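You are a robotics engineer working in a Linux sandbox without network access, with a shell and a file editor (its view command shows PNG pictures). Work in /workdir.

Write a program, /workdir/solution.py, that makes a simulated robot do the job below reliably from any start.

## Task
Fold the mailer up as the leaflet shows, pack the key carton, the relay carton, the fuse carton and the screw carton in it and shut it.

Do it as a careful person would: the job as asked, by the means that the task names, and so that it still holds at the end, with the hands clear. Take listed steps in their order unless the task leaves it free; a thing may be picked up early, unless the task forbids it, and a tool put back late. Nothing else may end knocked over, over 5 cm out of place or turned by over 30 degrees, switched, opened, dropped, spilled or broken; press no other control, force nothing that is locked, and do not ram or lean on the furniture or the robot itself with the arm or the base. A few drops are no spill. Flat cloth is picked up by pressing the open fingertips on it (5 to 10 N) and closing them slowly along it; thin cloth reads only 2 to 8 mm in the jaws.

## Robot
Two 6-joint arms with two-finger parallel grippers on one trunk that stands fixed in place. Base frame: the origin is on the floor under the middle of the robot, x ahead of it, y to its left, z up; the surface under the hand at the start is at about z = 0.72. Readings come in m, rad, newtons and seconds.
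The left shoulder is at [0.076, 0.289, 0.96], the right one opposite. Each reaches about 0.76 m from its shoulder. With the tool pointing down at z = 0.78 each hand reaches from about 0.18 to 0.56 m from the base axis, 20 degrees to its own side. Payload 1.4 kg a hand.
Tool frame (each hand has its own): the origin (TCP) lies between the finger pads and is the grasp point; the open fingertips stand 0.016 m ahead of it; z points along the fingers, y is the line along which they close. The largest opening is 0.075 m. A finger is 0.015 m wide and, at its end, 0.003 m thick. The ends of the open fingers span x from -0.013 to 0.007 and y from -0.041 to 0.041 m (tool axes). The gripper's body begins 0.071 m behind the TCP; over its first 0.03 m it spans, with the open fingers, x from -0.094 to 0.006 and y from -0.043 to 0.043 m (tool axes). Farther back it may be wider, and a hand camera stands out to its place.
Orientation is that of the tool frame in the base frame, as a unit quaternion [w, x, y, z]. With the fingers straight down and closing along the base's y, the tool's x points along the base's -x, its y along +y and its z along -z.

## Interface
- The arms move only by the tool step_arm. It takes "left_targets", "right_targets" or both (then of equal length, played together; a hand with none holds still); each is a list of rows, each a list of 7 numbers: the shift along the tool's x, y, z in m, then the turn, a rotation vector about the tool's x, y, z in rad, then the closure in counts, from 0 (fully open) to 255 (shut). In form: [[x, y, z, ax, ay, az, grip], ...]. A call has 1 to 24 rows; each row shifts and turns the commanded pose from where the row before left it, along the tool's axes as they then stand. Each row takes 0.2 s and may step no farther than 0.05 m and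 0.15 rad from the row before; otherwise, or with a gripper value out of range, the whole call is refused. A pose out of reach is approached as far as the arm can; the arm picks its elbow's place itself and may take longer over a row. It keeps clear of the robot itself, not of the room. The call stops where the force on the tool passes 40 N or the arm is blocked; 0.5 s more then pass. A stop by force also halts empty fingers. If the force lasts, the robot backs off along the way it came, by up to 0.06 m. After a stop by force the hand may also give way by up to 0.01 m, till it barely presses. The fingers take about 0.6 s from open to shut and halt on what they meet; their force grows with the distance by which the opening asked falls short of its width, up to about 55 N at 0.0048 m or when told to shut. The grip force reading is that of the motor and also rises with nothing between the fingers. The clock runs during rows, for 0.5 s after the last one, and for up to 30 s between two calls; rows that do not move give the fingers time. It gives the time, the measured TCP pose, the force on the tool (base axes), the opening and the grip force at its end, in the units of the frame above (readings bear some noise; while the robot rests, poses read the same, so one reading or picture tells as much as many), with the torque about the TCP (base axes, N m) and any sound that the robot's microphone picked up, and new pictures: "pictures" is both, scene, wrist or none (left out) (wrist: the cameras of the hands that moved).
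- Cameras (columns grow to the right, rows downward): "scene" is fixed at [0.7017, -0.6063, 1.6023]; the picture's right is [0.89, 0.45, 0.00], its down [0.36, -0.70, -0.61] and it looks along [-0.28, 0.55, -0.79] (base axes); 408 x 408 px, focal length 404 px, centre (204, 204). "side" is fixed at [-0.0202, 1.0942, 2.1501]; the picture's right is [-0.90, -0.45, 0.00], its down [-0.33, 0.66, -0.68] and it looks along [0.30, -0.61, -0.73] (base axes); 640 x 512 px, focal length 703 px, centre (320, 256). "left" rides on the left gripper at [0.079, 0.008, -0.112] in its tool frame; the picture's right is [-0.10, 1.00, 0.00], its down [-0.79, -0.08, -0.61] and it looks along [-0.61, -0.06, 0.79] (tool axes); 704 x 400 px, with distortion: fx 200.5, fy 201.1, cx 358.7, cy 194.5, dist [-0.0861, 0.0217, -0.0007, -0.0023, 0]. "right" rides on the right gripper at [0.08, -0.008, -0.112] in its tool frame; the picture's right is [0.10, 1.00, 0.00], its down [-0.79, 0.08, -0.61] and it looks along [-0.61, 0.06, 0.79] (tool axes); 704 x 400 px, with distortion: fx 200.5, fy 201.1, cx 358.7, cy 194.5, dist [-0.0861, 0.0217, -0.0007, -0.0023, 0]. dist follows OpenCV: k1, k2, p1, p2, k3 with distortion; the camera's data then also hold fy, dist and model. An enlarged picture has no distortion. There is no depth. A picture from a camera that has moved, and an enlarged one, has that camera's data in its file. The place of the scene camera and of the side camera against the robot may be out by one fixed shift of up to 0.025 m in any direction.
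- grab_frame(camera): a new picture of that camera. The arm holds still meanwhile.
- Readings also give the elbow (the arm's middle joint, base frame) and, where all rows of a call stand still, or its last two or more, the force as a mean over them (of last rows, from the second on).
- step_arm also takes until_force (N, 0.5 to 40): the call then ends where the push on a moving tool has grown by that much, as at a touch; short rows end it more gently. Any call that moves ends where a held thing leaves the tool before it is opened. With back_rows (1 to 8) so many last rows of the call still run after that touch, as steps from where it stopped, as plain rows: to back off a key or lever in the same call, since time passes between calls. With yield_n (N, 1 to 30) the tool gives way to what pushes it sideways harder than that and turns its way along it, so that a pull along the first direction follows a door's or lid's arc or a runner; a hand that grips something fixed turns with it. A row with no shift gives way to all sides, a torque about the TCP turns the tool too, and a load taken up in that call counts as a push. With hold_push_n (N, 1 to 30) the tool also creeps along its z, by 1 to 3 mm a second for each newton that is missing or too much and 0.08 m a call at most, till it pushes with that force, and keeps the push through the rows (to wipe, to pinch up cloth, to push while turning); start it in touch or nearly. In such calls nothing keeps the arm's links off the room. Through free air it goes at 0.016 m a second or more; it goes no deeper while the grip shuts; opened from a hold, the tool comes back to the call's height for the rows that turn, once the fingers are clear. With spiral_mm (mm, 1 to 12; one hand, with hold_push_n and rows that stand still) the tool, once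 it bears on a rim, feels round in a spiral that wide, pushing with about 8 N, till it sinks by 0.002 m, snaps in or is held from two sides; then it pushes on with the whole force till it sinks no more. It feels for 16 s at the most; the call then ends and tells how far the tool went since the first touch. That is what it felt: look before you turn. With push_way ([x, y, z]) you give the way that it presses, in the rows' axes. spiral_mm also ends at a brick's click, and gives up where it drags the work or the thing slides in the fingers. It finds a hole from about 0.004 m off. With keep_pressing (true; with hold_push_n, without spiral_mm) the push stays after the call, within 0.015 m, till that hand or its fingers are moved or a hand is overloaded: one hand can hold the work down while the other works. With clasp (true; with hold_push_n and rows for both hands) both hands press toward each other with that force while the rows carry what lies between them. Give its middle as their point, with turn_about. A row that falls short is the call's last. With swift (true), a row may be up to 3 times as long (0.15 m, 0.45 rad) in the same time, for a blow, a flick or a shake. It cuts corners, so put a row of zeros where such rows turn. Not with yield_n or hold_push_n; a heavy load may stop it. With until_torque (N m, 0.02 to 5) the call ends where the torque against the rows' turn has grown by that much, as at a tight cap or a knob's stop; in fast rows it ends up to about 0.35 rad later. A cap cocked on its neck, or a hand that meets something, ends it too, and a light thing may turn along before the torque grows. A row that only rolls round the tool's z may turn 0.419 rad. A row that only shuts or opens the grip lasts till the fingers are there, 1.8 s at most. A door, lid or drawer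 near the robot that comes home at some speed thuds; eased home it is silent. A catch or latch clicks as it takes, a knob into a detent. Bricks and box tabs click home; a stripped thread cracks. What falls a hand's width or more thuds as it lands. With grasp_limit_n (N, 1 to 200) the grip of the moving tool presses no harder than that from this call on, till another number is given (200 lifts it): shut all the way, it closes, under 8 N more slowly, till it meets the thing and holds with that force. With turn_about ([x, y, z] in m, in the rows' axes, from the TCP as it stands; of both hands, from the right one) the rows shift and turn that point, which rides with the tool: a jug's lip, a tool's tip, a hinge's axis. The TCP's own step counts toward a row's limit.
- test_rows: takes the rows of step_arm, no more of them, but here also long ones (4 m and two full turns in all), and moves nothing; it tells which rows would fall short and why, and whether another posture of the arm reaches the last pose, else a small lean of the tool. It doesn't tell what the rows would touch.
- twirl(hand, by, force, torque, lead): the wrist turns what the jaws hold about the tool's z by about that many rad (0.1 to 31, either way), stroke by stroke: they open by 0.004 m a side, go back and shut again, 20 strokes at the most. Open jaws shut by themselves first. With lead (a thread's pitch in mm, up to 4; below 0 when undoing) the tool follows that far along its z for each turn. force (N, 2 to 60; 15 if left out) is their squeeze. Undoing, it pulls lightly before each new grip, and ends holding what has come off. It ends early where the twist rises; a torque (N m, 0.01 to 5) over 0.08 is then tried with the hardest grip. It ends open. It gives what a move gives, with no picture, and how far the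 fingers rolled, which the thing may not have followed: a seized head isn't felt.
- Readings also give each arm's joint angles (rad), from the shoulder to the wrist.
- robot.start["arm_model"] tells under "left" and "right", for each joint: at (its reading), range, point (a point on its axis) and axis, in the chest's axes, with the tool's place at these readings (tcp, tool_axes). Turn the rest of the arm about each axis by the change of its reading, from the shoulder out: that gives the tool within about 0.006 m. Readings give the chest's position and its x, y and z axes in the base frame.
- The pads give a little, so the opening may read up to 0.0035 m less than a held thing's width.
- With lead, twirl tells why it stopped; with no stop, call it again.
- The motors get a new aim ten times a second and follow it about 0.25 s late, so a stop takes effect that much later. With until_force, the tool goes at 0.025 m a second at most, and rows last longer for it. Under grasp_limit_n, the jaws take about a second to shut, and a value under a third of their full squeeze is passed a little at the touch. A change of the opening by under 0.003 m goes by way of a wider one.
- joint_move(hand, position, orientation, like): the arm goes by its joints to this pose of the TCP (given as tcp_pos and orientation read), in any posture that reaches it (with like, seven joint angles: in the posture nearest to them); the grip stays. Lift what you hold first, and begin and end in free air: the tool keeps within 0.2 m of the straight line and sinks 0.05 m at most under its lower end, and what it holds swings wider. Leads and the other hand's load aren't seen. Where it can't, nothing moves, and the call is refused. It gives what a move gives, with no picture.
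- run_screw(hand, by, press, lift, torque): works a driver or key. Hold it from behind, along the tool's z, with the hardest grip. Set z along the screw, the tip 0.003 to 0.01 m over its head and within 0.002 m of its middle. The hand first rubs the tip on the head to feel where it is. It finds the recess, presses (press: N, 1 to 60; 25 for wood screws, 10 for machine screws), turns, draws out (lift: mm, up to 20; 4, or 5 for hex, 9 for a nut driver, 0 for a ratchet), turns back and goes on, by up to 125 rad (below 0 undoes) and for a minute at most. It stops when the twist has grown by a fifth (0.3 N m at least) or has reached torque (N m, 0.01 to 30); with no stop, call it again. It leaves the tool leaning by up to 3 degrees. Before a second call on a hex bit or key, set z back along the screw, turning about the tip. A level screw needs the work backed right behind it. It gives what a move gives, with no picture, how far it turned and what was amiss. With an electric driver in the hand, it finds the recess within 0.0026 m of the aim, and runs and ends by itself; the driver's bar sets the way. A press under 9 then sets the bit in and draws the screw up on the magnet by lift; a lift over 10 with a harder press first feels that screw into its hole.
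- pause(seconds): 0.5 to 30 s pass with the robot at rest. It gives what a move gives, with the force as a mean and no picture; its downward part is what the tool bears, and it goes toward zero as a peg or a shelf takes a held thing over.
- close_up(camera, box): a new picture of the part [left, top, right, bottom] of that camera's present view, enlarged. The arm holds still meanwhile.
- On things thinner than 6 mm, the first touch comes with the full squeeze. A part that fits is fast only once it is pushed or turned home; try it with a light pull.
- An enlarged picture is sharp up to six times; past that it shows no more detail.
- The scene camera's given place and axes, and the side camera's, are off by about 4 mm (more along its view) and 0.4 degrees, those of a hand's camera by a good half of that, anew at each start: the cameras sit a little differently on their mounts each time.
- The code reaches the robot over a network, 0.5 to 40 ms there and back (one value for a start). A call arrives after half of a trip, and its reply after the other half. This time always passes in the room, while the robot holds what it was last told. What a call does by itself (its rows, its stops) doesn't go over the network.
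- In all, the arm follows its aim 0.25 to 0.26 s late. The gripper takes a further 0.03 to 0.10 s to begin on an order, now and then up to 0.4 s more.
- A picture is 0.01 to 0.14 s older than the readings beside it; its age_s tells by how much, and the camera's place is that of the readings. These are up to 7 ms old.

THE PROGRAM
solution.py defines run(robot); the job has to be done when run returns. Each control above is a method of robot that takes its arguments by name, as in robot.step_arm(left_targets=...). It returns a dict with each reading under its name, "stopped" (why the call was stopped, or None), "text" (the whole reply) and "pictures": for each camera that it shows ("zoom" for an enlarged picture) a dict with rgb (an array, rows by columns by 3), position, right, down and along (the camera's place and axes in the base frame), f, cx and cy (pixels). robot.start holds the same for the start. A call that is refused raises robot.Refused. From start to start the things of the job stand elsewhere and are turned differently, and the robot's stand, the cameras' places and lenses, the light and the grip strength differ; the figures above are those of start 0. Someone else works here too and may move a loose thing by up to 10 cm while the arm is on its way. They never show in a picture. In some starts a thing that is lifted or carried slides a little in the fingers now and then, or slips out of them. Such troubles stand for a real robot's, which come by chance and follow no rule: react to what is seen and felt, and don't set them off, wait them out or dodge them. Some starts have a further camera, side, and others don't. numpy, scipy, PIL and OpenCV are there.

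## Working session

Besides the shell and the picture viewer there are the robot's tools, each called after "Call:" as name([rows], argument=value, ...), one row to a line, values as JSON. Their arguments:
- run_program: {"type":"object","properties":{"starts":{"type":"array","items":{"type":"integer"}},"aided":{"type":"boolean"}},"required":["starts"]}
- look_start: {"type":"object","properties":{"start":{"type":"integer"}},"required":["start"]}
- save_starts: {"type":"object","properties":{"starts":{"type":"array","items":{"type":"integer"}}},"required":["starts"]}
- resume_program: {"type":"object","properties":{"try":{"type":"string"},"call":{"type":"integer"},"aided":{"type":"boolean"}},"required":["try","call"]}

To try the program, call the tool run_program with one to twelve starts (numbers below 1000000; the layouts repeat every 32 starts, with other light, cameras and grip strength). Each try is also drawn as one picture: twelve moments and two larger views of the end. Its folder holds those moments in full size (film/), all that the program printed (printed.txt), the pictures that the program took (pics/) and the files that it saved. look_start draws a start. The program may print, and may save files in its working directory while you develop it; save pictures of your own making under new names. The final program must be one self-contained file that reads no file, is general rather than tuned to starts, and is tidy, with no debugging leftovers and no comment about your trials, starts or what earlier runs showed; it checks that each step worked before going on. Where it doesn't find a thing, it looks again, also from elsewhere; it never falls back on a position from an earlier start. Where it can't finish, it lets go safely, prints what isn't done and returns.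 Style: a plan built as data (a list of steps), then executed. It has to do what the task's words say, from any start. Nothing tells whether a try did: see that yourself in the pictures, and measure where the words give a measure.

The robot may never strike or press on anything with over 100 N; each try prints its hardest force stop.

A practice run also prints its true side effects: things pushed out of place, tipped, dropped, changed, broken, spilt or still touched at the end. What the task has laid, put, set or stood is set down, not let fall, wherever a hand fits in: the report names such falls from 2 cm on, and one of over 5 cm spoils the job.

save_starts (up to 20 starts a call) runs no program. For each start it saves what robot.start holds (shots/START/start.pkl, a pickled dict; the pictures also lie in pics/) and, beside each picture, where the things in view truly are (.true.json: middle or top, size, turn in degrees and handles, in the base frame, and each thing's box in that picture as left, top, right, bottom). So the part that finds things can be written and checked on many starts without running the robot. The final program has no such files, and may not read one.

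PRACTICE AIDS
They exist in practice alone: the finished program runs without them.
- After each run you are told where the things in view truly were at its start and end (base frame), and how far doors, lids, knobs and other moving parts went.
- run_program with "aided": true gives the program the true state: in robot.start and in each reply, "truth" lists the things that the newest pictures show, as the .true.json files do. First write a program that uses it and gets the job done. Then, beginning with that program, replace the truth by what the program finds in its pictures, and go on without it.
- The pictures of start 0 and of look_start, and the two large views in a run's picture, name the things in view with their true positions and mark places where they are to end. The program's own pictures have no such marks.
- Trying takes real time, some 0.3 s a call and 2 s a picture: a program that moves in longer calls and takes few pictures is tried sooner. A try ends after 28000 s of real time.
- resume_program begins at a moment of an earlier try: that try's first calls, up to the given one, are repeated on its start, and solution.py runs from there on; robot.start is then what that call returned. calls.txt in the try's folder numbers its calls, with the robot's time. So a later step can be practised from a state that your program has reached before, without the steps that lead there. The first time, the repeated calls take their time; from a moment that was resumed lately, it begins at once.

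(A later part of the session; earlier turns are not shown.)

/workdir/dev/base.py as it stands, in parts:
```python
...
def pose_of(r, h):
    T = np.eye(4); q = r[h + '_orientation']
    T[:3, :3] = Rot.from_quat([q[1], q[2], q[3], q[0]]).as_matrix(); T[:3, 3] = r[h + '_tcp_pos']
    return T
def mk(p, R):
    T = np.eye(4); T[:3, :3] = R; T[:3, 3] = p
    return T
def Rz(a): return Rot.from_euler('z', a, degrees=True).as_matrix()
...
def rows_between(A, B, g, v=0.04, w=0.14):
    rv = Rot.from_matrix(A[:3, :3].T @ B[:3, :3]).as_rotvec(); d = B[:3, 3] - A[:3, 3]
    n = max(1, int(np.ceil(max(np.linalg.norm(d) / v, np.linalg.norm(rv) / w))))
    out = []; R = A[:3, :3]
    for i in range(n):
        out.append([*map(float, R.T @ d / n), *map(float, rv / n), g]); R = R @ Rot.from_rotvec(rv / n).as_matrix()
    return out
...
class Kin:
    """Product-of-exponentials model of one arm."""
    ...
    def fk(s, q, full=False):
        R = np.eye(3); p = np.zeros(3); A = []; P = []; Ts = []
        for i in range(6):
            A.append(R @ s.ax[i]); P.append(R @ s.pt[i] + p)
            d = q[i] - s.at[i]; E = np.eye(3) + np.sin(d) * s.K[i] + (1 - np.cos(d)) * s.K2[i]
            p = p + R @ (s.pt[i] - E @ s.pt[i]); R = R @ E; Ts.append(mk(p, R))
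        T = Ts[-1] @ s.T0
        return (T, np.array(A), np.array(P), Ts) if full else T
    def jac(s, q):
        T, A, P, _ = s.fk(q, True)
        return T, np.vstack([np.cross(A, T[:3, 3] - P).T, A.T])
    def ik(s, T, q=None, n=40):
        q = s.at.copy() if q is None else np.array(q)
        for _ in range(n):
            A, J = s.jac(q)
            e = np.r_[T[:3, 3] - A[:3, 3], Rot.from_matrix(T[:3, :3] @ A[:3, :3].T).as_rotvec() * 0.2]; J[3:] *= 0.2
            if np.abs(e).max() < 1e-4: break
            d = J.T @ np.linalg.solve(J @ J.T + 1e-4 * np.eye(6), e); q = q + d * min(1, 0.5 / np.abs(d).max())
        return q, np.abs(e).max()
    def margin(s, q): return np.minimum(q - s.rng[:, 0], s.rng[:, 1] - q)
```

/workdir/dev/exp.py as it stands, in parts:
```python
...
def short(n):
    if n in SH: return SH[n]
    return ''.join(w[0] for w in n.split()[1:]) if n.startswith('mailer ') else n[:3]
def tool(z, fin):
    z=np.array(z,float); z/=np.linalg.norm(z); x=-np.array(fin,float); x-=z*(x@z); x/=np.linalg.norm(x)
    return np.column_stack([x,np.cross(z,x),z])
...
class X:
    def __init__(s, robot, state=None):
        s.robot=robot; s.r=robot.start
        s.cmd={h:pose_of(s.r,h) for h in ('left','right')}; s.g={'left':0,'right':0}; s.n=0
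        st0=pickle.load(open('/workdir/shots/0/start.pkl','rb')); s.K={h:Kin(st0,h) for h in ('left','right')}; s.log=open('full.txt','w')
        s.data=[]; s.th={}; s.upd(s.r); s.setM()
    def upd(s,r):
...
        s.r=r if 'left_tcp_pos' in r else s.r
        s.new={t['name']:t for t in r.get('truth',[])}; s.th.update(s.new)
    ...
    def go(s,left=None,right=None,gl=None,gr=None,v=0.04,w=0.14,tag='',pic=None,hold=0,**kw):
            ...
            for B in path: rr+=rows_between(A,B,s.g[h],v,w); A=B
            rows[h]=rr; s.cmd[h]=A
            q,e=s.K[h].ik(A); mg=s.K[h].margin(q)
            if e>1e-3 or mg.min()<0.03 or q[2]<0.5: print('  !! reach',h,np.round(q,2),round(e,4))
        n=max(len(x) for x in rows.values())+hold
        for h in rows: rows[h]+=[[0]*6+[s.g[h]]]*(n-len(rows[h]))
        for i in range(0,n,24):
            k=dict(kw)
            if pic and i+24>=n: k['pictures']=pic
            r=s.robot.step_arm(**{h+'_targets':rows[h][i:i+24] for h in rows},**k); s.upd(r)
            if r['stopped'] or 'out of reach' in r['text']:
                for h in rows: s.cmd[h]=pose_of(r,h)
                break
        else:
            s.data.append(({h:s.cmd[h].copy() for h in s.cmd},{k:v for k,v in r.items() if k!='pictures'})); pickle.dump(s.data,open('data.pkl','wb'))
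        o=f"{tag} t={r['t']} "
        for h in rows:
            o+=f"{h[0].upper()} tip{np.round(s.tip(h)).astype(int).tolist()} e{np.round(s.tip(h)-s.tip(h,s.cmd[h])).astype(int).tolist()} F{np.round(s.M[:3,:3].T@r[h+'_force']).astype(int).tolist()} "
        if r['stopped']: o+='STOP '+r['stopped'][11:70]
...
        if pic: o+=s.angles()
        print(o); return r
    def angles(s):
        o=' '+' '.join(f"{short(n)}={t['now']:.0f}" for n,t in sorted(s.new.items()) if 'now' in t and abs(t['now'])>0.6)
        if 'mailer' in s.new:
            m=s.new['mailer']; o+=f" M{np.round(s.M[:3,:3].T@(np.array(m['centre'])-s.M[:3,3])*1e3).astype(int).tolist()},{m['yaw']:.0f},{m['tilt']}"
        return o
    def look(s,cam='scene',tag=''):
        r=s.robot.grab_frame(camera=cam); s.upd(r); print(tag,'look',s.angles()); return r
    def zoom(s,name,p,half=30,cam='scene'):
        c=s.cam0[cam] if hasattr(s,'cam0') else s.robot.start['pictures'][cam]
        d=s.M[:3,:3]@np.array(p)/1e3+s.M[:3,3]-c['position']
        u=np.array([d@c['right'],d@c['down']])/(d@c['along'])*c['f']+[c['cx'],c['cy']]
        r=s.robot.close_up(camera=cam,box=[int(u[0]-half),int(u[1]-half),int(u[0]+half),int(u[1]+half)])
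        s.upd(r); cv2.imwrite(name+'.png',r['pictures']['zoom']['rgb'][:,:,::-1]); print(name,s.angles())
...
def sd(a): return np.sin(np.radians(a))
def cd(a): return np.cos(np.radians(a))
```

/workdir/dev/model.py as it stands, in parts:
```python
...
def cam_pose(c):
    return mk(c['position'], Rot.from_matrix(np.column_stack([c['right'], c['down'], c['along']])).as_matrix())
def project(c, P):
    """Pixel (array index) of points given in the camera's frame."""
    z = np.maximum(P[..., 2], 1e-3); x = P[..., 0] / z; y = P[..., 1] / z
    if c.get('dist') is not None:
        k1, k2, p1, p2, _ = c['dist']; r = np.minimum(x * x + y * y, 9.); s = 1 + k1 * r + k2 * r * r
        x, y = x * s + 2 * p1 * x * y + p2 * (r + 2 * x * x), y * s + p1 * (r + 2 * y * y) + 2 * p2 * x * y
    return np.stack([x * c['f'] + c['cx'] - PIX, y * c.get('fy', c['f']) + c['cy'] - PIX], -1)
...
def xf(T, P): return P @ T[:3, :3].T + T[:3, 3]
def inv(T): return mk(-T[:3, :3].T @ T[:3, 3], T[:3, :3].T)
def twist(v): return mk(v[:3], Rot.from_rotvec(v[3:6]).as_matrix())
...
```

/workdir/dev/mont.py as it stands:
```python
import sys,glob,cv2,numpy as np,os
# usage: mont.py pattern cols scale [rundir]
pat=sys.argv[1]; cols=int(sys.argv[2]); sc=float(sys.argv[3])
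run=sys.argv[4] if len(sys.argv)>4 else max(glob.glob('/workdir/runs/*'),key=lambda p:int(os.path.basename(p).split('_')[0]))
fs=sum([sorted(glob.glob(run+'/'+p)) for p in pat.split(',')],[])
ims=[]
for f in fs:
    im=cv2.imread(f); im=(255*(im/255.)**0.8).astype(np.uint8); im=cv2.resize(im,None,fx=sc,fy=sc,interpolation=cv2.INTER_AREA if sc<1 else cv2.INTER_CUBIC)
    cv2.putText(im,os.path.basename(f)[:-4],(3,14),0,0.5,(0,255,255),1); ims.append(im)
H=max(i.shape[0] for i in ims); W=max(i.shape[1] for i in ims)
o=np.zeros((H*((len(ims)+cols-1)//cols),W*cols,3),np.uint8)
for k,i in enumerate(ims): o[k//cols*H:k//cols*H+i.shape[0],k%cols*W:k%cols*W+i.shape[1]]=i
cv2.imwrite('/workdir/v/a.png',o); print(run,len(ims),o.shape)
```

View /workdir/v/a.png

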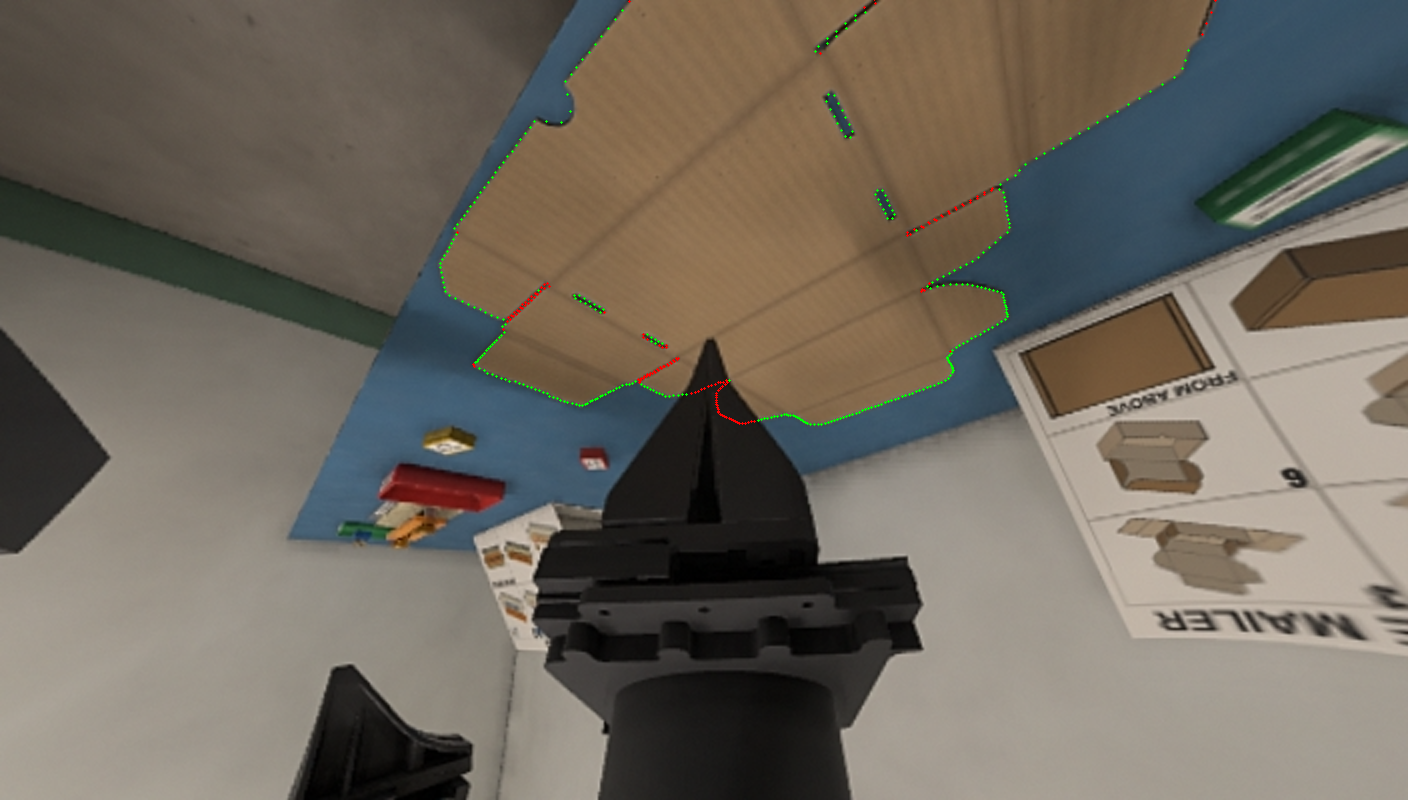

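```bash
cd /workdir; cat > dev/calfit.py <<'E'
import sys; sys.path.insert(0,'/workdir/dev')
from exp import *
from model import *
from scipy.optimize import least_squares
st=pickle.load(open('/workdir/shots/0/start.pkl','rb')); K={h:Kin(st,h) for h in('left','right')}
cal=pickle.load(open('/workdir/dev/cal.pkl','rb'))
def grav(k,q):
    T,A,P,Ts=k.fk(q,True)
    ms=[(1,1.3,(P[1]+P[2])/2),(2,1.0,(P[2]+P[3])/2),(3,.45,P[4]),(4,.4,P[5]),(5,.65,xf(T,np.array([-.04,0,-.08])))]
    return np.array([sum(m*A[j]@np.cross(p-P[j],[0,0,-9.81]) for l,m,p in ms if l>=j) for j in range(6)])
for run in ('010_start27','010_start10'):
  data=pickle.load(open(f'/workdir/runs/{run}/data.pkl','rb'))
  for h in K:
    d=[c for c in cal if c[0]==run and c[1]==h]; k=K[h]
    qs=[k.ik(c[3],c[2])[0] for c in d]; G=[grav(k,q) for q in qs]
    idx=[1+2*i for i in range(14)] if h=='left' else [30+2*i for i in range(14)]
    S=[np.sign(k.ik(data[i][0][h],q)[0]-q) for i,q in zip(idx,qs)]
    for name,use in (('cam',[0,0,0,0]),('off',[1,0,0,0]),('off+flex',[1,1,0,0]),('+gsign',[1,1,1,0]),('+dir',[1,1,0,1]),('all',[1,1,1,1])):
        def res(p,prior=True):
            o=[]
            for c,q,g,s in zip(d,qs,G,S):
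                qq=q+use[0]*p[:6]+use[1]*p[12:18]*g+use[2]*p[18:24]*np.tanh(g/.1)+use[3]*p[24:30]*s
                e=inv(c[4])@mk(p[30:33],Rz(p[33]*100))@k.fk(qq)@twist(p[6:12]); o.append(np.r_[e[:3,3]*1e3,Rot.from_matrix(e[:3,:3]).as_rotvec()*200])
            o=np.array(o)
            return np.r_[o.ravel(),p[:6]/.03*.5,p[6:9]/.003*.5,p[9:12]/.005*.5,p[12:18]/.005*.5,p[18:30]/.01*.5,p[30:32]/.002*.5,p[32]/.0002,p[33]/.003*.5] if prior else o
        p=least_squares(res,np.zeros(34)).x; o=res(p,False)
        print(run[-2:],h,name,np.round(np.sqrt((o**2).mean(0)),2), 'off',np.round(p[:6]*1e3),*(['cam',np.round(p[6:12]*1e3,1),'flex',np.round(p[12:18]*1e3,1),'gs',np.round(p[18:24]*1e3),'dir',np.round(p[24:30]*1e3)] if name=='all' else []))
E
python3 dev/calfit.py
```

```text
27 left cam [1.31 1.36 0.83 0.85 1.78 0.57] off [0. 0. 0. 0. 0. 0.]
27 left off [0.97 0.83 0.57 0.5  0.62 0.58] off [ -0.  -4.  19. -11.  23. -38.]
27 left off+flex [0.53 0.78 0.47 0.41 0.39 0.56] off [ -1. -14.   2. -14.  26. -38.]
27 left +gsign [0.51 0.77 0.47 0.39 0.31 0.55] off [ -1. -12.   1. -18.  27. -38.]
27 left +dir [0.29 0.61 0.35 0.3  0.31 0.42] off [  1. -12.   4. -13.  25. -38.]
27 left all [0.27 0.59 0.34 0.3  0.27 0.42] off [  1. -10.   3. -17.  26. -38.] cam [-1.1  0.4  3.5 -8.   0.1  1. ] flex [ 0.   0.6  3.3  3.5 -1.3 -0. ] gs [-0. -1.  0.  5. -0. -2.] dir [-2. -1. -0. -1. -2. -1.]
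27 right cam [1.1  1.15 0.59 0.72 0.74 0.48] off [0. 0. 0. 0. 0. 0.]
27 right off [0.81 0.81 0.43 0.32 0.69 0.48] off [ -8.  -4.  16.  -5.  -4. -57.]
27 right off+flex [0.47 0.7  0.46 0.3  0.34 0.45] off [ -8. -11.  -5.  -7.  -4. -57.]
27 right +gsign [0.47 0.68 0.44 0.26 0.3  0.42] off [ -9. -12.   0.  -8.  -3. -57.]
27 right +dir [0.35 0.51 0.39 0.24 0.32 0.36] off [ -8. -11.  -9.  -3.  -5. -57.]
27 right all [0.32 0.53 0.37 0.24 0.27 0.35] off [ -8. -11.  -3.  -5.  -4. -57.] cam [-1.9  2.3  2.8 -0.4 -2.1 -1.9] flex [-0.   0.7  3.5  4.4  1.2  0.1] gs [-0. -1. -0.  2.  1.  3.] dir [-2. -1. -1. -1.  1. -0.]
10 left cam [1.45 2.12 1.02 2.31 1.23 1.55] off [0. 0. 0. 0. 0. 0.]
10 left off [0.99 0.97 0.43 0.49 0.69 0.69] off [ -3.   1.  10.  20.  17. -20.]
10 left off+flex [0.57 0.93 0.43 0.42 0.35 0.62] off [ -4.  -4. -12.  17.  20. -21.]
10 left +gsign [0.57 0.92 0.42 0.4  0.29 0.6 ] off [ -4.  -4. -10.  15.  20. -21.]
10 left +dir [0.35 0.4  0.39 0.27 0.29 0.27] off [ -2.   4. -15.  19.  19. -20.]
10 left all [0.33 0.41 0.38 0.27 0.26 0.26] off [ -2.   4. -14.  18.  19. -21.] cam [ 1.8  2.2 -1.6  1.9  0.3  0.3] flex [-0.  -0.   4.4  4.1 -1.3  0.1] gs [ 0.  0. -2.  3.  0.  3.] dir [-3. -0. -0. -1. -1. -1.]
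10 right cam [1.89 3.08 1.5  4.33 1.45 2.39] off [0. 0. 0. 0. 0. 0.]
10 right off [0.96 0.89 0.47 0.57 0.84 0.43] off [-31.  -9.  28.  33.  -5. -61.]
10 right off+flex [0.49 0.8  0.48 0.46 0.36 0.42] off [-32.  -8.  -6.  30.  -4. -61.]
10 right +gsign [0.48 0.79 0.47 0.46 0.33 0.4 ] off [-32.  -8.  -1.  30.  -4. -61.]
10 right +dir [0.38 0.66 0.46 0.39 0.28 0.34] off [-29. -10.  -9.  34.  -6. -60.]
10 right all [0.35 0.65 0.43 0.4  0.23 0.32] off [-30. -10.  -3.  33.  -5. -61.] cam [ 0.9 -1.   0.8  0.9  4.6 -1.6] flex [ 0.   0.2  5.7  4.  -2.1  0. ] gs [ 0. -1. -0.  2.  2.  1.] dir [-1. -1.  0. -1.  2. -1.]
```

```bash
cd /workdir; cat > dev/arm.py <<'E'
from model import *
KP = np.array([80., 80, 80, 10, 10, 10])
FLEX = np.array([.0005, .0005, .004, .004, .004, .004])
DRAG = np.array([.004, .013, .008, .006, .008, .006])
JI = [0, 1, 3, 4, 5, 6]
TIP = np.array([-0.003, 0, 0.016])
def grav(k, q):
    T, A, P, _ = k.fk(q, True)
    pts = np.array([(P[1] + P[2]) / 2, (P[2] + P[3]) / 2, P[4], P[5], xf(T, np.array([-.04, 0, -.08]))]); m = np.array([1.3, 1., .45, .4, .65])
    g = np.zeros(6)
    for j in range(1, 6):
        d = m[j - 1:] @ (pts[j - 1:] - P[j]); g[j] = 9.81 * (A[j, 1] * d[0] - A[j, 0] * d[1])
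    return g
class Arm:
    def __init__(s, start, h):
        s.h = h; s.k = Kin(start, h); s.off = np.zeros(6); s.flex = FLEX.copy(); s.mount = np.eye(4); s.bias = np.zeros(6); s.drag = DRAG.copy()
        s.cmd = pose_of(start, h); s.grip = 0; s.read(start); s.aim = s.true(); s.qd = s.q.copy(); s.dir = np.zeros(6); s.F = np.zeros(3)
    def read(s, r):
        s.q = np.array(r[s.h + '_joint angles'])[JI]; s.gap = r[s.h + '_finger_gap']; s.force = np.array(r.get(s.h + '_mean force', r[s.h + '_force']))
    def true(s, q=None):
        q = s.q if q is None else q
        return s.k.fk(q + s.off + s.flex * grav(s.k, q))
    def joints(s, T, q0):
        q, e = s.k.ik(T, q0 + s.off)
        return q - s.off - s.flex * grav(s.k, q), e
    def command(s, T, F, tip):
        q, e = s.joints(T, s.qd)
        s.dir = np.clip(s.dir + (q - s.qd) / .002, -1, 1); s.qd = q
        A, J = s.k.jac(q); tau = J.T @ np.r_[F, np.cross(A[:3, :3] @ tip, F)]
        qc = q + s.dir * s.drag + s.bias + tau / KP + tau * s.flex
        if e > 1e-3 or s.k.margin(qc).min() < .01 or qc[2] < .35: print('  !! reach', s.h, np.round(qc, 2), round(e, 4))
        return s.k.fk(qc)
def interp(A, B, t):
    return mk(A[:3, 3] * (1 - t) + B[:3, 3] * t, A[:3, :3] @ Rot.from_rotvec(t * Rot.from_matrix(A[:3, :3].T @ B[:3, :3]).as_rotvec()).as_matrix())
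def step(A, B, g):
    return [*map(float, A[:3, :3].T @ (B[:3, 3] - A[:3, 3])), *map(float, Rot.from_matrix(A[:3, :3].T @ B[:3, :3]).as_rotvec()), int(g)]
E
cat > dev/exp2.py <<'E'
import sys; sys.path.insert(0,'/workdir/dev')
from arm import *
from exp import short, tool, sd, cd
import copy
def grip(mm): return int(round(255*(1-mm/75.3)))
def W(p,R=None,F=(0,0,0),g=None,tip=None,v=None): return dict(p=p,R=R,F=F,g=g,tip=tip,v=v)
class X:
    def __init__(s,robot,cal=None,state=None):
        s.robot=robot; s.log=open('full.txt','w'); s.out=open('log.txt','w'); s.th={}; s.data=[]; s.calls=0
        if state:
            s.__dict__.update(pickle.load(open(state,'rb'))); s.upd(robot.start); return
        st=robot.start; s.A={h:Arm(st,h) for h in('left','right')}; s.cams={k:{a:b for a,b in v.items() if a!='rgb'} for k,v in st['pictures'].items()}
        for h,a in s.A.items():
            if cal: a.off,a.flex,a.mount,a.bias=cal[h]
            a.aim=a.true(); a.tip=TIP
        s.upd(st); s.setM()
    def p(s,*a): print(*a,file=s.out,flush=True)
    def save(s,name):
        pickle.dump({k:getattr(s,k) for k in('A','cams','M','th','calls')},open(name+'.st','wb')); s.p('SAVED',name,'call',s.calls)
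    def call(s,name,**k):
        s.calls+=1; r=getattr(s.robot,name)(**k); s.upd(r); return r
    def upd(s,r):
        s.log.write(r['text']+'\n\n'); s.log.flush()
        if 'left_tcp_pos' in r:
            s.r=r
            for a in s.A.values(): a.read(r)
        s.new={t['name']:t for t in r.get('truth',[])}; s.th.update(s.new)
    def setM(s):
        m=s.th['mailer']; s.M=mk([*m['centre'][:2],0.72],Rz(m['yaw']))
    def tip(s,h,T=None):
        a=s.A[h]; return xf(inv(s.M)@(a.true() if T is None else T),a.tip)*1e3
    def plan(s,h,path,v,w):
        a=s.A[h]; rows=[]
        for wp in (path if isinstance(path,list) else [path]):
            if wp['tip'] is not None: a.tip=np.array(wp['tip'])
            if wp['g'] is not None: a.grip=wp['g']
            t=mk(a.tip,np.eye(3)); A=a.aim@t
            B=mk(A[:3,3] if wp['p'] is None else xf(s.M,np.array(wp['p'])/1e3),A[:3,:3] if wp['R'] is None else s.M[:3,:3]@wp['R']); F=s.M[:3,:3]@np.array(wp['F'],float)
            n=max(1,int(np.ceil(max(np.linalg.norm(B[:3,3]-A[:3,3])*1e3/(wp['v'] or v),Rot.from_matrix(A[:3,:3].T@B[:3,:3]).magnitude()/w,np.linalg.norm(F-a.F)/3))))
            for i in range(1,n+1):
                C=a.command(interp(A,B,i/n)@inv(t),a.F+(F-a.F)*i/n,a.tip); rows+=rows_between(a.cmd,C,a.grip,.049,.149); a.cmd=C
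            a.aim=B@inv(t); a.F=F
        return rows
    def go(s,L=None,R=None,v=30,w=0.11,tag='',pic=None,hold=1,**kw):
        rows={h:s.plan(h,p,v,w) for h,p in(('left',L),('right',R)) if p is not None}
        n=max(len(x) for x in rows.values())+hold
        for h in rows: rows[h]+=[[0]*6+[s.A[h].grip]]*(n-len(rows[h]))
        for i in range(0,n,24):
            k=dict(kw)
            if pic and i+24>=n: k['pictures']=pic
            r=s.call('step_arm',**{h+'_targets':rows[h][i:i+24] for h in rows},**k)
            if r['stopped'] or 'out of reach' in r['text']:
                for h in rows: a=s.A[h]; a.cmd=pose_of(r,h); a.aim=a.true(); a.qd=a.q.copy()
                break
        o=f"{tag} t={r['t']} "
        for h in rows:
            a=s.A[h]; o+=f"{h[0].upper()}{np.round(s.tip(h)).astype(int).tolist()} e{np.round(s.tip(h)-s.tip(h,a.aim)).astype(int).tolist()} F{np.round(s.M[:3,:3].T@a.force).astype(int).tolist()} "
            if 0.001<a.gap<0.012: o+=f"gap{a.gap*1e3:.1f} "
        if r['stopped']: o+='STOP '+r['stopped'][11:90]
        extra=[l for l in r['text'].split('\n') if not l.startswith(('left_','right_','t:','chest','stopped')) and 'joints allow' not in l]
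        if extra: o+=' | '+' '.join(extra)[:300]
        if pic: o+=s.angles()
        s.p(o.replace(', ',',')); return r
    def angles(s):
        o=' '+' '.join(f"{short(n)}={t['now']:.0f}" for n,t in sorted(s.new.items()) if 'now' in t and abs(t['now'])>0.6)
        if 'mailer' in s.new:
            m=s.new['mailer']; o+=f" M{np.round(s.M[:3,:3].T@(np.array(m['centre'])-s.M[:3,3])*1e3).astype(int).tolist()},{m['yaw']:.0f},{m['tilt']}"
        return o.replace(', ',',')
    def look(s,cam='scene',tag=''):
        r=s.call('grab_frame',camera=cam); s.p(tag,'look',s.angles()); return r
    def zoom(s,name,p=(0,0,30),half=60,cam='scene'):
        c=s.cams[cam]; u=project(c,xf(inv(cam_pose(c))@s.M,np.array(p)/1e3))
        s.wz(name,cam,[int(u[0]-half),int(u[1]-half),int(u[0]+half),int(u[1]+half)])
    def wz(s,name,h,box=[230,90,470,270]):
        r=s.call('close_up',camera=h,box=box); cv2.imwrite(name+'.png',r['pictures']['zoom']['rgb'][:,:,::-1]); s.p('   ',name,s.angles())
E
cat > dev/mkcal.py <<'E'
import sys; sys.path.insert(0,'/workdir/dev')
from arm import *
from scipy.optimize import least_squares
cal=pickle.load(open('/workdir/dev/cal.pkl','rb'))
for n in (27,10):
  st=pickle.load(open(f'/workdir/shots/{n}/start.pkl','rb')); out={}
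  for h in ('left','right'):
    d=[c for c in cal if c[0]==f'010_start{n}' and c[1]==h]; k=Kin(st,h); G=[grav(k,c[2]) for c in d]
    def res(p):
        o=[]
        for c,g in zip(d,G):
            e=inv(c[4])@k.fk(c[2]+p[:6]+(FLEX+p[12:18])*g)@twist(p[6:12]); o.append(np.r_[e[:3,3]*1e3,Rot.from_matrix(e[:3,:3]).as_rotvec()*200])
        return np.r_[np.ravel(o),p[:6]/.03*.5,p[6:9]/.002*.5,p[9:12]/.004*.5,p[12:18]/.001*.5]
    p=least_squares(res,np.zeros(18)).x; print(n,h,np.round(p*1e3,1),res(p)[:84].std())
    out[h]=(p[:6],FLEX+p[12:18],twist(p[6:12]),np.zeros(6))
  pickle.dump(out,open(f'/workdir/dev/cal{n}.pkl','wb'))
E
python3 dev/mkcal.py
cat > dev/show.sh <<'E'
#!/bin/bash
cd /workdir; r=$(ls -d runs/* | sort -t/ -k2 -n | tail -1); cat $r/log.txt; [ -n "$1" ] && python3 dev/mont.py "$1" ${2:-3} ${3:-0.7} $r
E
chmod +x dev/show.sh
cat > solution.py <<'E'
import sys; sys.path.insert(0,'/workdir/dev')
from exp2 import *
def run(robot):
    x=X(robot,pickle.load(open('/workdir/dev/cal27.pkl','rb')))
    RL=tool([sd(25),sd(10),-cd(25)],[0,1,0])
    RR=tool([-sd(20),0,-cd(20)],[0,1,0])
    t=[-0.003,-0.0115,0.016]
    x.go(W([-30,0,40],RL,g=255),W([239,0,40],RR,g=grip(20),tip=t),tag='pre')
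    x.go(W([-30,0,10]),W([239,0,10]),v=10,tag='low')
    x.go(W([-30,0,3],F=[0,0,-12]),W([239,0,0],F=[0,0,-2]),v=4,tag='press',hold=2)
    b=[290,110,410,190]
    x.wz('z0','right',b)
    x.go(R=W([234,0,0],F=[-5,0,-1]),v=2,tag='push',hold=2)
    x.wz('z1','right',b)
    x.save('s1')
    for k,a in enumerate((5,10,20,30,45,60,75,90,110)):
        r=131; x.go(R=W([103+r*cd(a),0,r*sd(a)],F=[-4*cd(a),0,-4*sd(a)]),v=4,tag=f'lift{a}')
        x.wz(f'z{k+2:02d}','right',[250,60,470,240])
    x.go(R=W([260,0,100]),tag='back',pic='scene')
E
```

```text
27 left [  6.1  -2.2  -6.2  -9.5  24.9 -35.2  -2.7   0.5   4.7  -8.    2.3   0.5   0.   -0.7  -0.2   1.1  -0.6  -0. ] 0.7603803303268339
27 right [ -2.4   9.3 -33.5   6.4  -3.6 -58.6  -0.7   2.7   4.2   0.6   1.6  -1.5  -0.   -0.9   0.5   3.   -0.8  -0. ] 0.8114880592824236
10 left [ -2.   24.6 -44.   28.3  20.3 -31.7  -0.2   3.1   0.6   6.    5.1   0.   -0.   -1.7   1.3   3.9  -1.7  -0. ] 1.1634071422101968
10 right [-22.3  42.7 -66.2  61.8  -5.6 -69.    2.6   0.4   3.9   2.5  11.1  -1.3   0.   -2.5   0.3   5.6  -2.5  -0. ] 1.5997176103780175
```

Call:
run_program(starts=[27], aided=true)

```text
start 27: the program ran to its end; ended at 31 s after 25 calls; force stops 0; side effects: kit box is still touched; picture: runs/011_start27/film.png
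truly, at the start (base frame, m): mailer middle [0.419, -0.052, 0.721], turned -100.0 degrees; key carton middle [0.485, 0.297, 0.728], turned 101.0 degrees; mailer inside top [0.423, -0.053, 0.723], turned -100.0 degrees; relay carton middle [0.398, 0.259, 0.73], turned 90.0 degrees; fuse carton middle [0.338, -0.397, 0.728], turned -48.0 degrees; screw carton middle [0.555, -0.352, 0.728], turned -123.0 degrees; mailer right outer wall middle [0.395, -0.185, 0.721], turned to 0.0 degrees (shut 90.0, open 0.0); mailer right front ear middle [0.306, -0.161, 0.721], turned to -0.0 degrees (shut 90.0, open 0.0); mailer right wall top middle [0.389, -0.219, 0.721], turned to 0.0 degrees (shut 90.0, open 0.0); mailer right inner wall middle [0.383, -0.253, 0.721], turned to 0.0 degrees (shut 90.0, open 0.0); mailer right back ear middle [0.487, -0.194, 0.721], turned to 0.0 degrees (shut 90.0, open 0.0); mailer front wall middle [0.327, -0.036, 0.721], turned to 0.0 degrees (shut 90.0, open 0.0); mailer back wall middle [0.511, -0.068, 0.721], turned to -0.0 degrees (shut 90.0, open 0.0); mailer right lid wing middle [0.581, -0.198, 0.721], turned to 0.0 degrees (shut 90.0, open 0.0); display circuit board middle [0.363, 0.619, 0.738], turned -91.0 degrees; hold-down bar middle [0.48, 0.463, 0.735], turned -90.0 degrees
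truly, at the end (base frame, m): mailer middle [0.419, -0.052, 0.721], turned -100.0 degrees; key carton middle [0.485, 0.297, 0.728], turned 101.0 degrees; mailer inside top [0.423, -0.053, 0.723], turned -100.0 degrees; relay carton middle [0.398, 0.259, 0.73], turned 90.0 degrees; fuse carton middle [0.338, -0.397, 0.728], turned -48.0 degrees; screw carton middle [0.555, -0.352, 0.728], turned -123.0 degrees; mailer left outer wall middle [0.442, 0.081, 0.721], turned to 0.0 degrees (shut 90.0, open 0.0); mailer front wall middle [0.327, -0.036, 0.721], turned to 0.0 degrees (shut 90.0, open 0.0); mailer back wall middle [0.511, -0.068, 0.721], turned to 0.0 degrees (shut 90.0, open 0.0); mailer right inner wall middle [0.383, -0.253, 0.724], turned to 1.2 degrees (shut 90.0, open 0.0); mailer left front ear middle [0.351, 0.089, 0.722], turned to 0.0 degrees (shut 90.0, open 0.0); mailer left wall top middle [0.449, 0.115, 0.722], turned to -0.0 degrees (shut 90.0, open 0.0); mailer left back ear middle [0.531, 0.057, 0.721], turned to 0.0 degrees (shut 90.0, open 0.0); mailer right wall top middle [0.389, -0.219, 0.722], turned to 1.2 degrees (shut 90.0, open 0.0); mailer right outer wall middle [0.395, -0.185, 0.722], turned to 0.6 degrees (shut 90.0, open 0.0); mailer left inner wall middle [0.455, 0.149, 0.722], turned to -0.0 degrees (shut 90.0, open 0.0)
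truly, parts that move: mailer right outer wall turns from 90 (shut) to 0 (open) degrees: 0 at the start, 0 to 2.2 on the way, 0.6 at the end; mailer right front ear turns from 90 (shut) to 0 (open) degrees: -0 at the start, -0 to -0 on the way, 0 at the end; mailer right wall top turns from 90 (shut) to 0 (open) degrees: 0 at the start, 0 to 1.3 on the way, 1.2 at the end; mailer right inner wall turns from 90 (shut) to 0 (open) degrees: 0 at the start, 0 to 1.2 on the way, 1.2 at the end; mailer right back ear turns from 90 (shut) to 0 (open) degrees: 0 at the start, 0 to 0 on the way, 0 at the end; mailer front wall turns from 90 (shut) to 0 (open) degrees: 0 at the start, 0 to 0 on the way, 0 at the end; mailer back wall turns from 90 (shut) to 0 (open) degrees: -0 at the start, -0 to -0 on the way, 0 at the end; mailer right lid wing turns from 90 (shut) to 0 (open) degrees: 0 at the start, 0 to 0 on the way, 0 at the end
```

```bash
cd /workdir; dev/show.sh 'z?.png,z??.png' 4 0.55
```

```text
pre t=4.4 L[-32,1,38] e[-2,1,-2] F[0,-1,1] R[239,-1,39] e[0,-1,-1] F[0,-1,0] 
low t=5.9 L[-31,1,10] e[-1,1,0] F[0,0,0] R[239,-2,9] e[0,-2,-1] F[1,-2,1] 
press t=7.6 L[-34,-3,1] e[-4,-3,-2] F[0,1,14] R[240,-3,0] e[1,-3,0] F[0,1,5] 
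    z0   M[0,0,1],-100,0
push t=9.1 R[234,-3,1] e[0,-3,1] F[7,0,2] 
    z1   M[0,0,1],-100,0
SAVED s1 call 6
lift5 t=10.4 R[235,-3,9] e[1,-3,-3] F[4,0,0] 
    z02  riw=1 row=2 rwt=1 M[0,0,1],-100,0
lift10 t=11.8 R[217,0,23] e[-15,0,0] F[0,0,-1] 
    z03  riw=1 rwt=1 M[0,0,1],-100,0
lift20 t=13.7 R[210,-1,45] e[-16,-1,0] F[0,1,-1] 
    z04  riw=1 rwt=1 M[0,0,1],-100,0
lift30 t=15.7 R[203,-1,64] e[-14,-1,-1] F[0,0,-1] 
    z05  riw=1 rwt=1 M[0,0,1],-100,0
lift45 t=18.2 R[186,-2,89] e[-9,-2,-4] F[0,-1,-1] 
    z06  riw=1 rwt=1 M[0,0,1],-100,0
lift60 t=20.7 R[165,-2,106] e[-4,-2,-7] F[1,0,-1] 
    z07  riw=1 rwt=1 M[0,0,1],-100,0
lift75 t=23.3 R[139,-3,118] e[2,-3,-9] F[0,-2,-1] 
    z08  riw=1 rwt=1 M[0,0,1],-100,0
lift90 t=25.8 R[111,-5,119] e[8,-5,-12] F[1,-1,0] 
    z09  rwt=1 M[0,0,1],-100,0
lift110 t=29.0 R[74,-5,108] e[15,-5,-16] F[2,-1,1] 
    z10  rwt=1 M[0,0,1],-100,0
back t=31.1 R[262,-2,98] e[2,-2,-2] F[0,-1,-1]  riw=1 rwt=1 M[0,0,1],-100,0
runs/011_start27 11 (654, 1548, 3)
```

View /workdir/v/a.png

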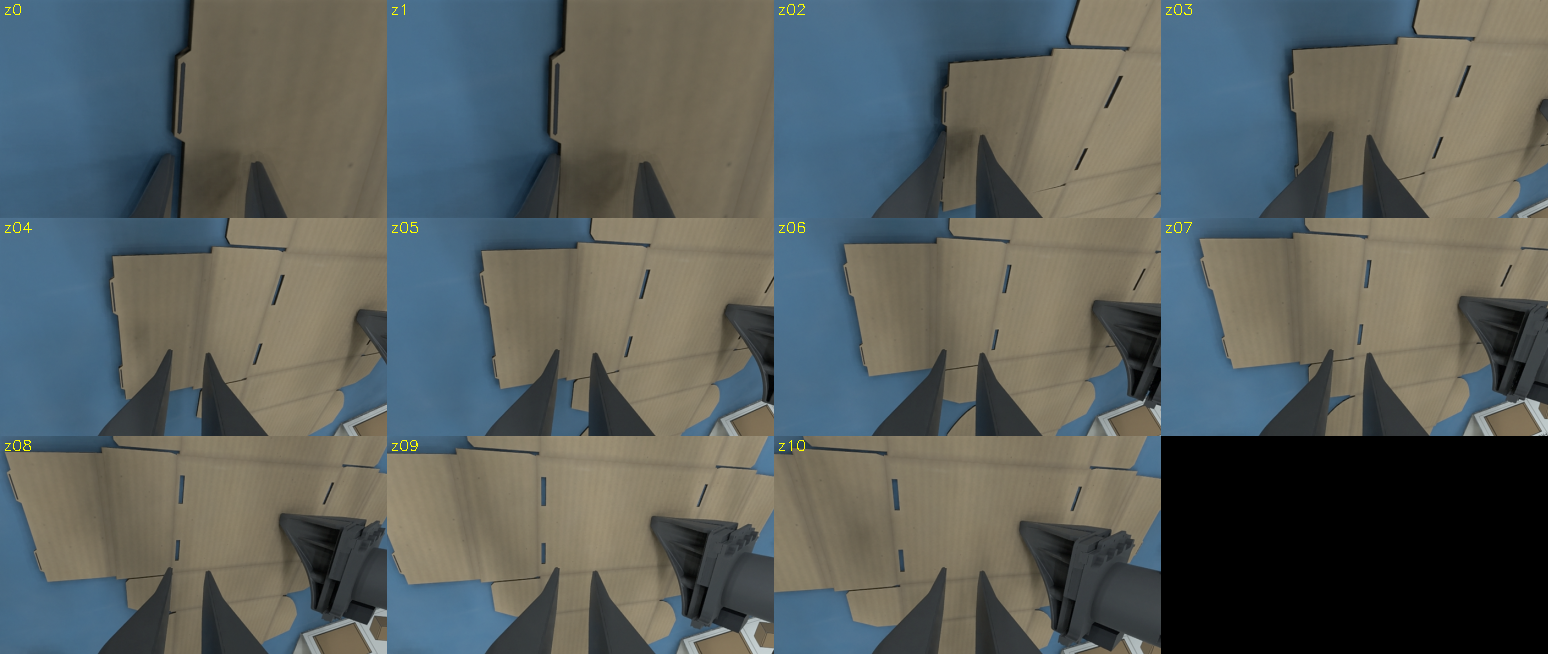

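```bash
cd /workdir; cat > solution.py <<'E'
import sys; sys.path.insert(0,'/workdir/dev')
from exp2 import *
def run(robot):
    x=X(robot,state='/workdir/runs/011_start27/s1.st')
    b=[250,60,470,240]
    x.go(R=[W([234,0,2],F=[-7,0,0]),W([233,0,20],F=[-6,0,1])],v=10,tag='flick')
    x.wz('z00','right',b)
    x.go(R=[W([242,0,15],v=20),W([242,0,1])],v=6,tag='down')
    x.wz('z01','right',b)
    x.go(R=[W([225,0,1]),W([210,0,6])],v=4,tag='under')
    x.wz('z02','right',b)
    x.go(R=W([170,0,25]),v=8,tag='under')
    x.wz('z03','right',b)
    x.go(R=W([140,0,30]),v=8,tag='under')
    x.wz('z04','right',b)
    x.go(R=W([250,0,20]),tag='rel',pic='wrist')
    x.go(R=[W([200,0,10]),W([105,0,40],v=10)],tag='90')
    x.wz('z05','right',b)
    x.go(R=W([220,0,20]),tag='rel',pic='wrist')
    x.wz('z06','right',b)
    x.call('pause',seconds=20); x.look('right')
    x.save('s2')
    x.go(R=[W([140,0,25]),W([105,0,40],v=10),W([75,0,40],tool([-sd(30),0,-cd(30)],[0,1,0]),v=10)],tag='120')
    x.wz('z07','right',b)
    x.go(R=W([200,0,40]),tag='rel',pic='wrist')
    x.wz('z08','right',b)
    x.call('pause',seconds=20); x.look('right')
E
```

```text
(no output)
```

Call:
resume_program(try="011_start27", call=6, aided=true)

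```text
start 27: the program ran to its end; ended at 70 s after 23 calls; force stops 0; side effects: kit box is still touched; picture: runs/012_start27/film.png
truly, at the start (base frame, m): mailer middle [0.419, -0.052, 0.721], turned -100.0 degrees; key carton middle [0.485, 0.297, 0.728], turned 101.0 degrees; mailer inside top [0.423, -0.053, 0.723], turned -100.0 degrees; relay carton middle [0.398, 0.259, 0.73], turned 90.0 degrees; fuse carton middle [0.338, -0.397, 0.728], turned -48.0 degrees; screw carton middle [0.555, -0.352, 0.728], turned -123.0 degrees; mailer right outer wall middle [0.395, -0.185, 0.721], turned to 0.0 degrees (shut 90.0, open 0.0); mailer right front ear middle [0.306, -0.161, 0.721], turned to -0.0 degrees (shut 90.0, open 0.0); mailer right wall top middle [0.389, -0.219, 0.721], turned to 0.0 degrees (shut 90.0, open 0.0); mailer right inner wall middle [0.383, -0.253, 0.721], turned to 0.0 degrees (shut 90.0, open 0.0); mailer right back ear middle [0.487, -0.194, 0.721], turned to 0.0 degrees (shut 90.0, open 0.0); mailer front wall middle [0.327, -0.036, 0.721], turned to 0.0 degrees (shut 90.0, open 0.0); mailer back wall middle [0.511, -0.068, 0.721], turned to -0.0 degrees (shut 90.0, open 0.0); mailer right lid wing middle [0.581, -0.198, 0.721], turned to 0.0 degrees (shut 90.0, open 0.0); display circuit board middle [0.363, 0.619, 0.738], turned -91.0 degrees; hold-down bar middle [0.48, 0.463, 0.735], turned -90.0 degrees
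truly, at the end (base frame, m): mailer middle [0.421, -0.043, 0.721], turned -101.0 degrees; key carton middle [0.485, 0.297, 0.728], turned 101.0 degrees; mailer inside top [0.425, -0.044, 0.723], turned -101.0 degrees; relay carton middle [0.398, 0.259, 0.73], turned 90.0 degrees; fuse carton middle [0.338, -0.397, 0.728], turned -48.0 degrees; screw carton middle [0.555, -0.352, 0.728], turned -123.0 degrees; mailer right inner wall middle [0.384, -0.244, 0.722], turned to 0.7 degrees (shut 90.0, open 0.0); mailer right wall top middle [0.39, -0.21, 0.722], turned to 0.5 degrees (shut 90.0, open 0.0); mailer right outer wall middle [0.396, -0.176, 0.721], turned to 0.0 degrees (shut 90.0, open 0.0); mailer front wall middle [0.33, -0.026, 0.722], turned to 0.2 degrees (shut 90.0, open 0.0); mailer left outer wall middle [0.446, 0.09, 0.722], turned to 0.3 degrees (shut 90.0, open 0.0); mailer back wall middle [0.513, -0.06, 0.721], turned to 0.0 degrees (shut 90.0, open 0.0); mailer left front ear middle [0.354, 0.099, 0.722], turned to 0.3 degrees (shut 90.0, open 0.0); mailer right front ear middle [0.308, -0.151, 0.722], turned to 0.0 degrees (shut 90.0, open 0.0); mailer left back ear middle [0.535, 0.065, 0.722], turned to 0.4 degrees (shut 90.0, open 0.0); mailer left wall top middle [0.452, 0.124, 0.722], turned to -0.1 degrees (shut 90.0, open 0.0)
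truly, parts that move: mailer right outer wall turns from 90 (shut) to 0 (open) degrees: 0 at the start, 0 to 0.3 on the way, 0 at the end; mailer right front ear turns from 90 (shut) to 0 (open) degrees: -0 at the start, -0 to -0 on the way, 0 at the end; mailer right wall top turns from 90 (shut) to 0 (open) degrees: 0 at the start, 0 to 9.1 on the way, 0.5 at the end; mailer right inner wall turns from 90 (shut) to 0 (open) degrees: 0 at the start, 0 to 10.3 on the way, 0.7 at the end; mailer right back ear turns from 90 (shut) to 0 (open) degrees: 0 at the start, 0 to 0.2 on the way, 0.2 at the end; mailer front wall turns from 90 (shut) to 0 (open) degrees: 0 at the start, 0 to 0.3 on the way, 0.2 at the end; mailer back wall turns from 90 (shut) to 0 (open) degrees: -0 at the start, -0 to -0 on the way, 0 at the end; mailer right lid wing turns from 90 (shut) to 0 (open) degrees: 0 at the start, 0 to 0 on the way, 0 at the end
```

```bash
cd /workdir; dev/show.sh 'z??.png' 3 0.6
```

```text
flick t=10.4 R[208,0,27] e[-25,0,7] F[1,2,0] 
    z00  riw=1 rwt=1 M[0,0,1],-100,0
down t=12.4 R[241,-1,0] e[-1,-1,-1] F[0,-1,0] 
    z01  riw=1 rwt=1 M[0,0,1],-100,0
under t=14.9 R[233,-1,1] e[23,-1,-5] F[5,0,-1] 
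    z02  riw=1 rwt=1 M[0,0,1],-100,0
under t=16.8 R[229,-2,16] e[59,-2,-9] F[12,0,1] 
    z03  riw=8 rwt=7 M[0,0,1],-100,0
under t=18.4 R[217,-5,20] e[77,-5,-10] F[16,-1,4] 
    z04  riw=10 rwt=9 M[-9,0,1],-101,0
rel t=19.9 R[250,-1,19] e[0,-1,-1] F[0,0,1]  riw=1 M[-9,0,1],-101,0
90 t=23.0 R[106,-3,37] e[1,-3,-3] F[0,0,0] 
    z05  riw=1 M[-9,0,1],-101,0
rel t=24.6 R[222,0,19] e[2,0,-1] F[0,0,1]  riw=1 M[-9,0,1],-101,0
    z06  riw=1 M[-9,0,1],-101,0
 look  riw=1 M[-9,0,1],-101,0
SAVED s2 call 23
120 t=47.8 R[75,-2,39] e[0,-2,-1] F[1,0,1] 
    z07  riw=1 M[-9,0,1],-101,0
rel t=49.6 R[200,-1,39] e[0,-1,-1] F[0,0,-1]  riw=1 M[-9,0,1],-101,0
    z08  riw=1 M[-9,0,1],-101,0
 look  riw=1 M[-9,0,1],-101,0
runs/012_start27 9 (714, 1266, 3)
```

View /workdir/v/a.png

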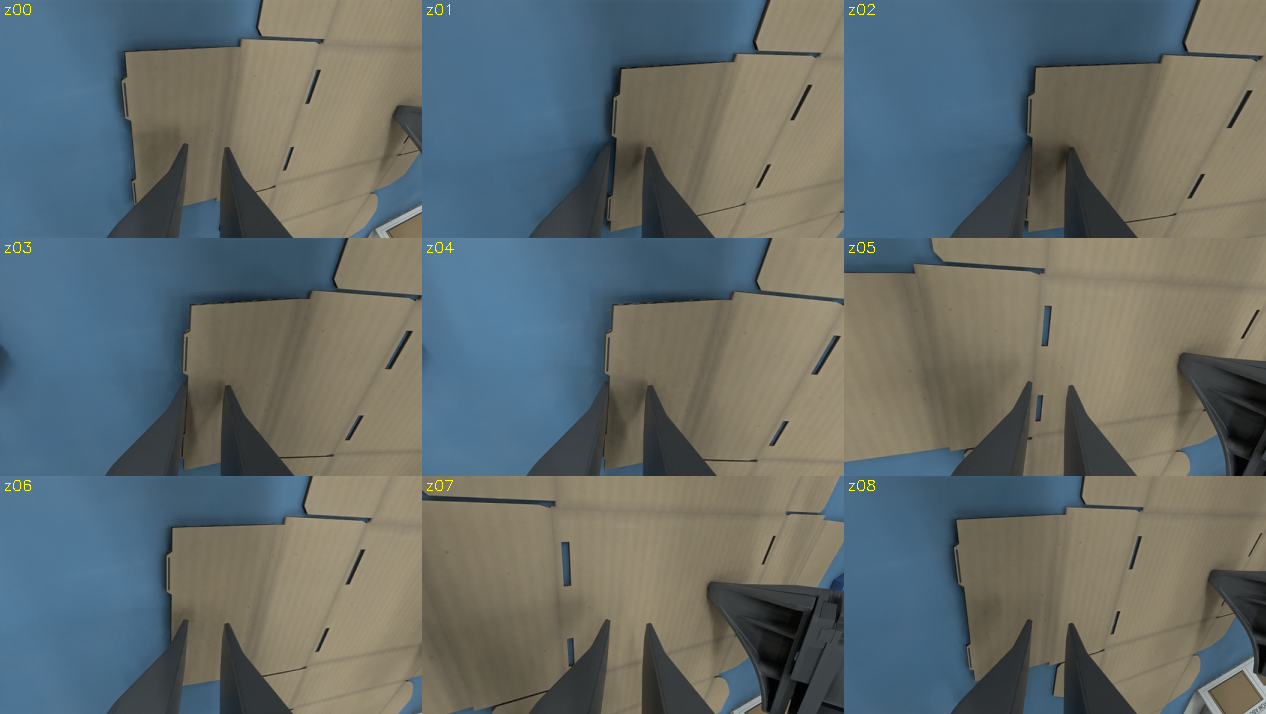

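```bash
cd /workdir; cat > solution.py <<'E'
import sys; sys.path.insert(0,'/workdir/dev')
from exp2 import *
def run(robot):
    x=X(robot,state='/workdir/runs/011_start27/s1.st')
    b=[250,60,470,240]
    x.go(R=[W([234,0,2],F=[-7,0,0]),W([233,0,20],F=[-6,0,1])],v=10,tag='flick')
    x.go(R=[W([242,0,15],v=20),W([242,0,1])],v=6,tag='down')
    x.go(R=[W([233,0,1],F=[-5,0,0])],v=4,tag='under')
    for k,aa in enumerate(((10,20),(30,45),(60,75),(90,))):
        x.go(R=[W([170+63*cd(a),0,63*sd(a)-2],F=[-4*cd(a)-sd(a),0,-4*sd(a)+cd(a)]) for a in aa],v=5,tag=f'arc{aa}')
        x.wz(f'z0{k}','right',b)
    x.go(R=W([250,0,40]),tag='rel',pic='wrist')
    x.wz('z06','right',b)
    x.call('pause',seconds=20); x.look('right')
    x.save('s2')
E
```

```text
(no output)
```

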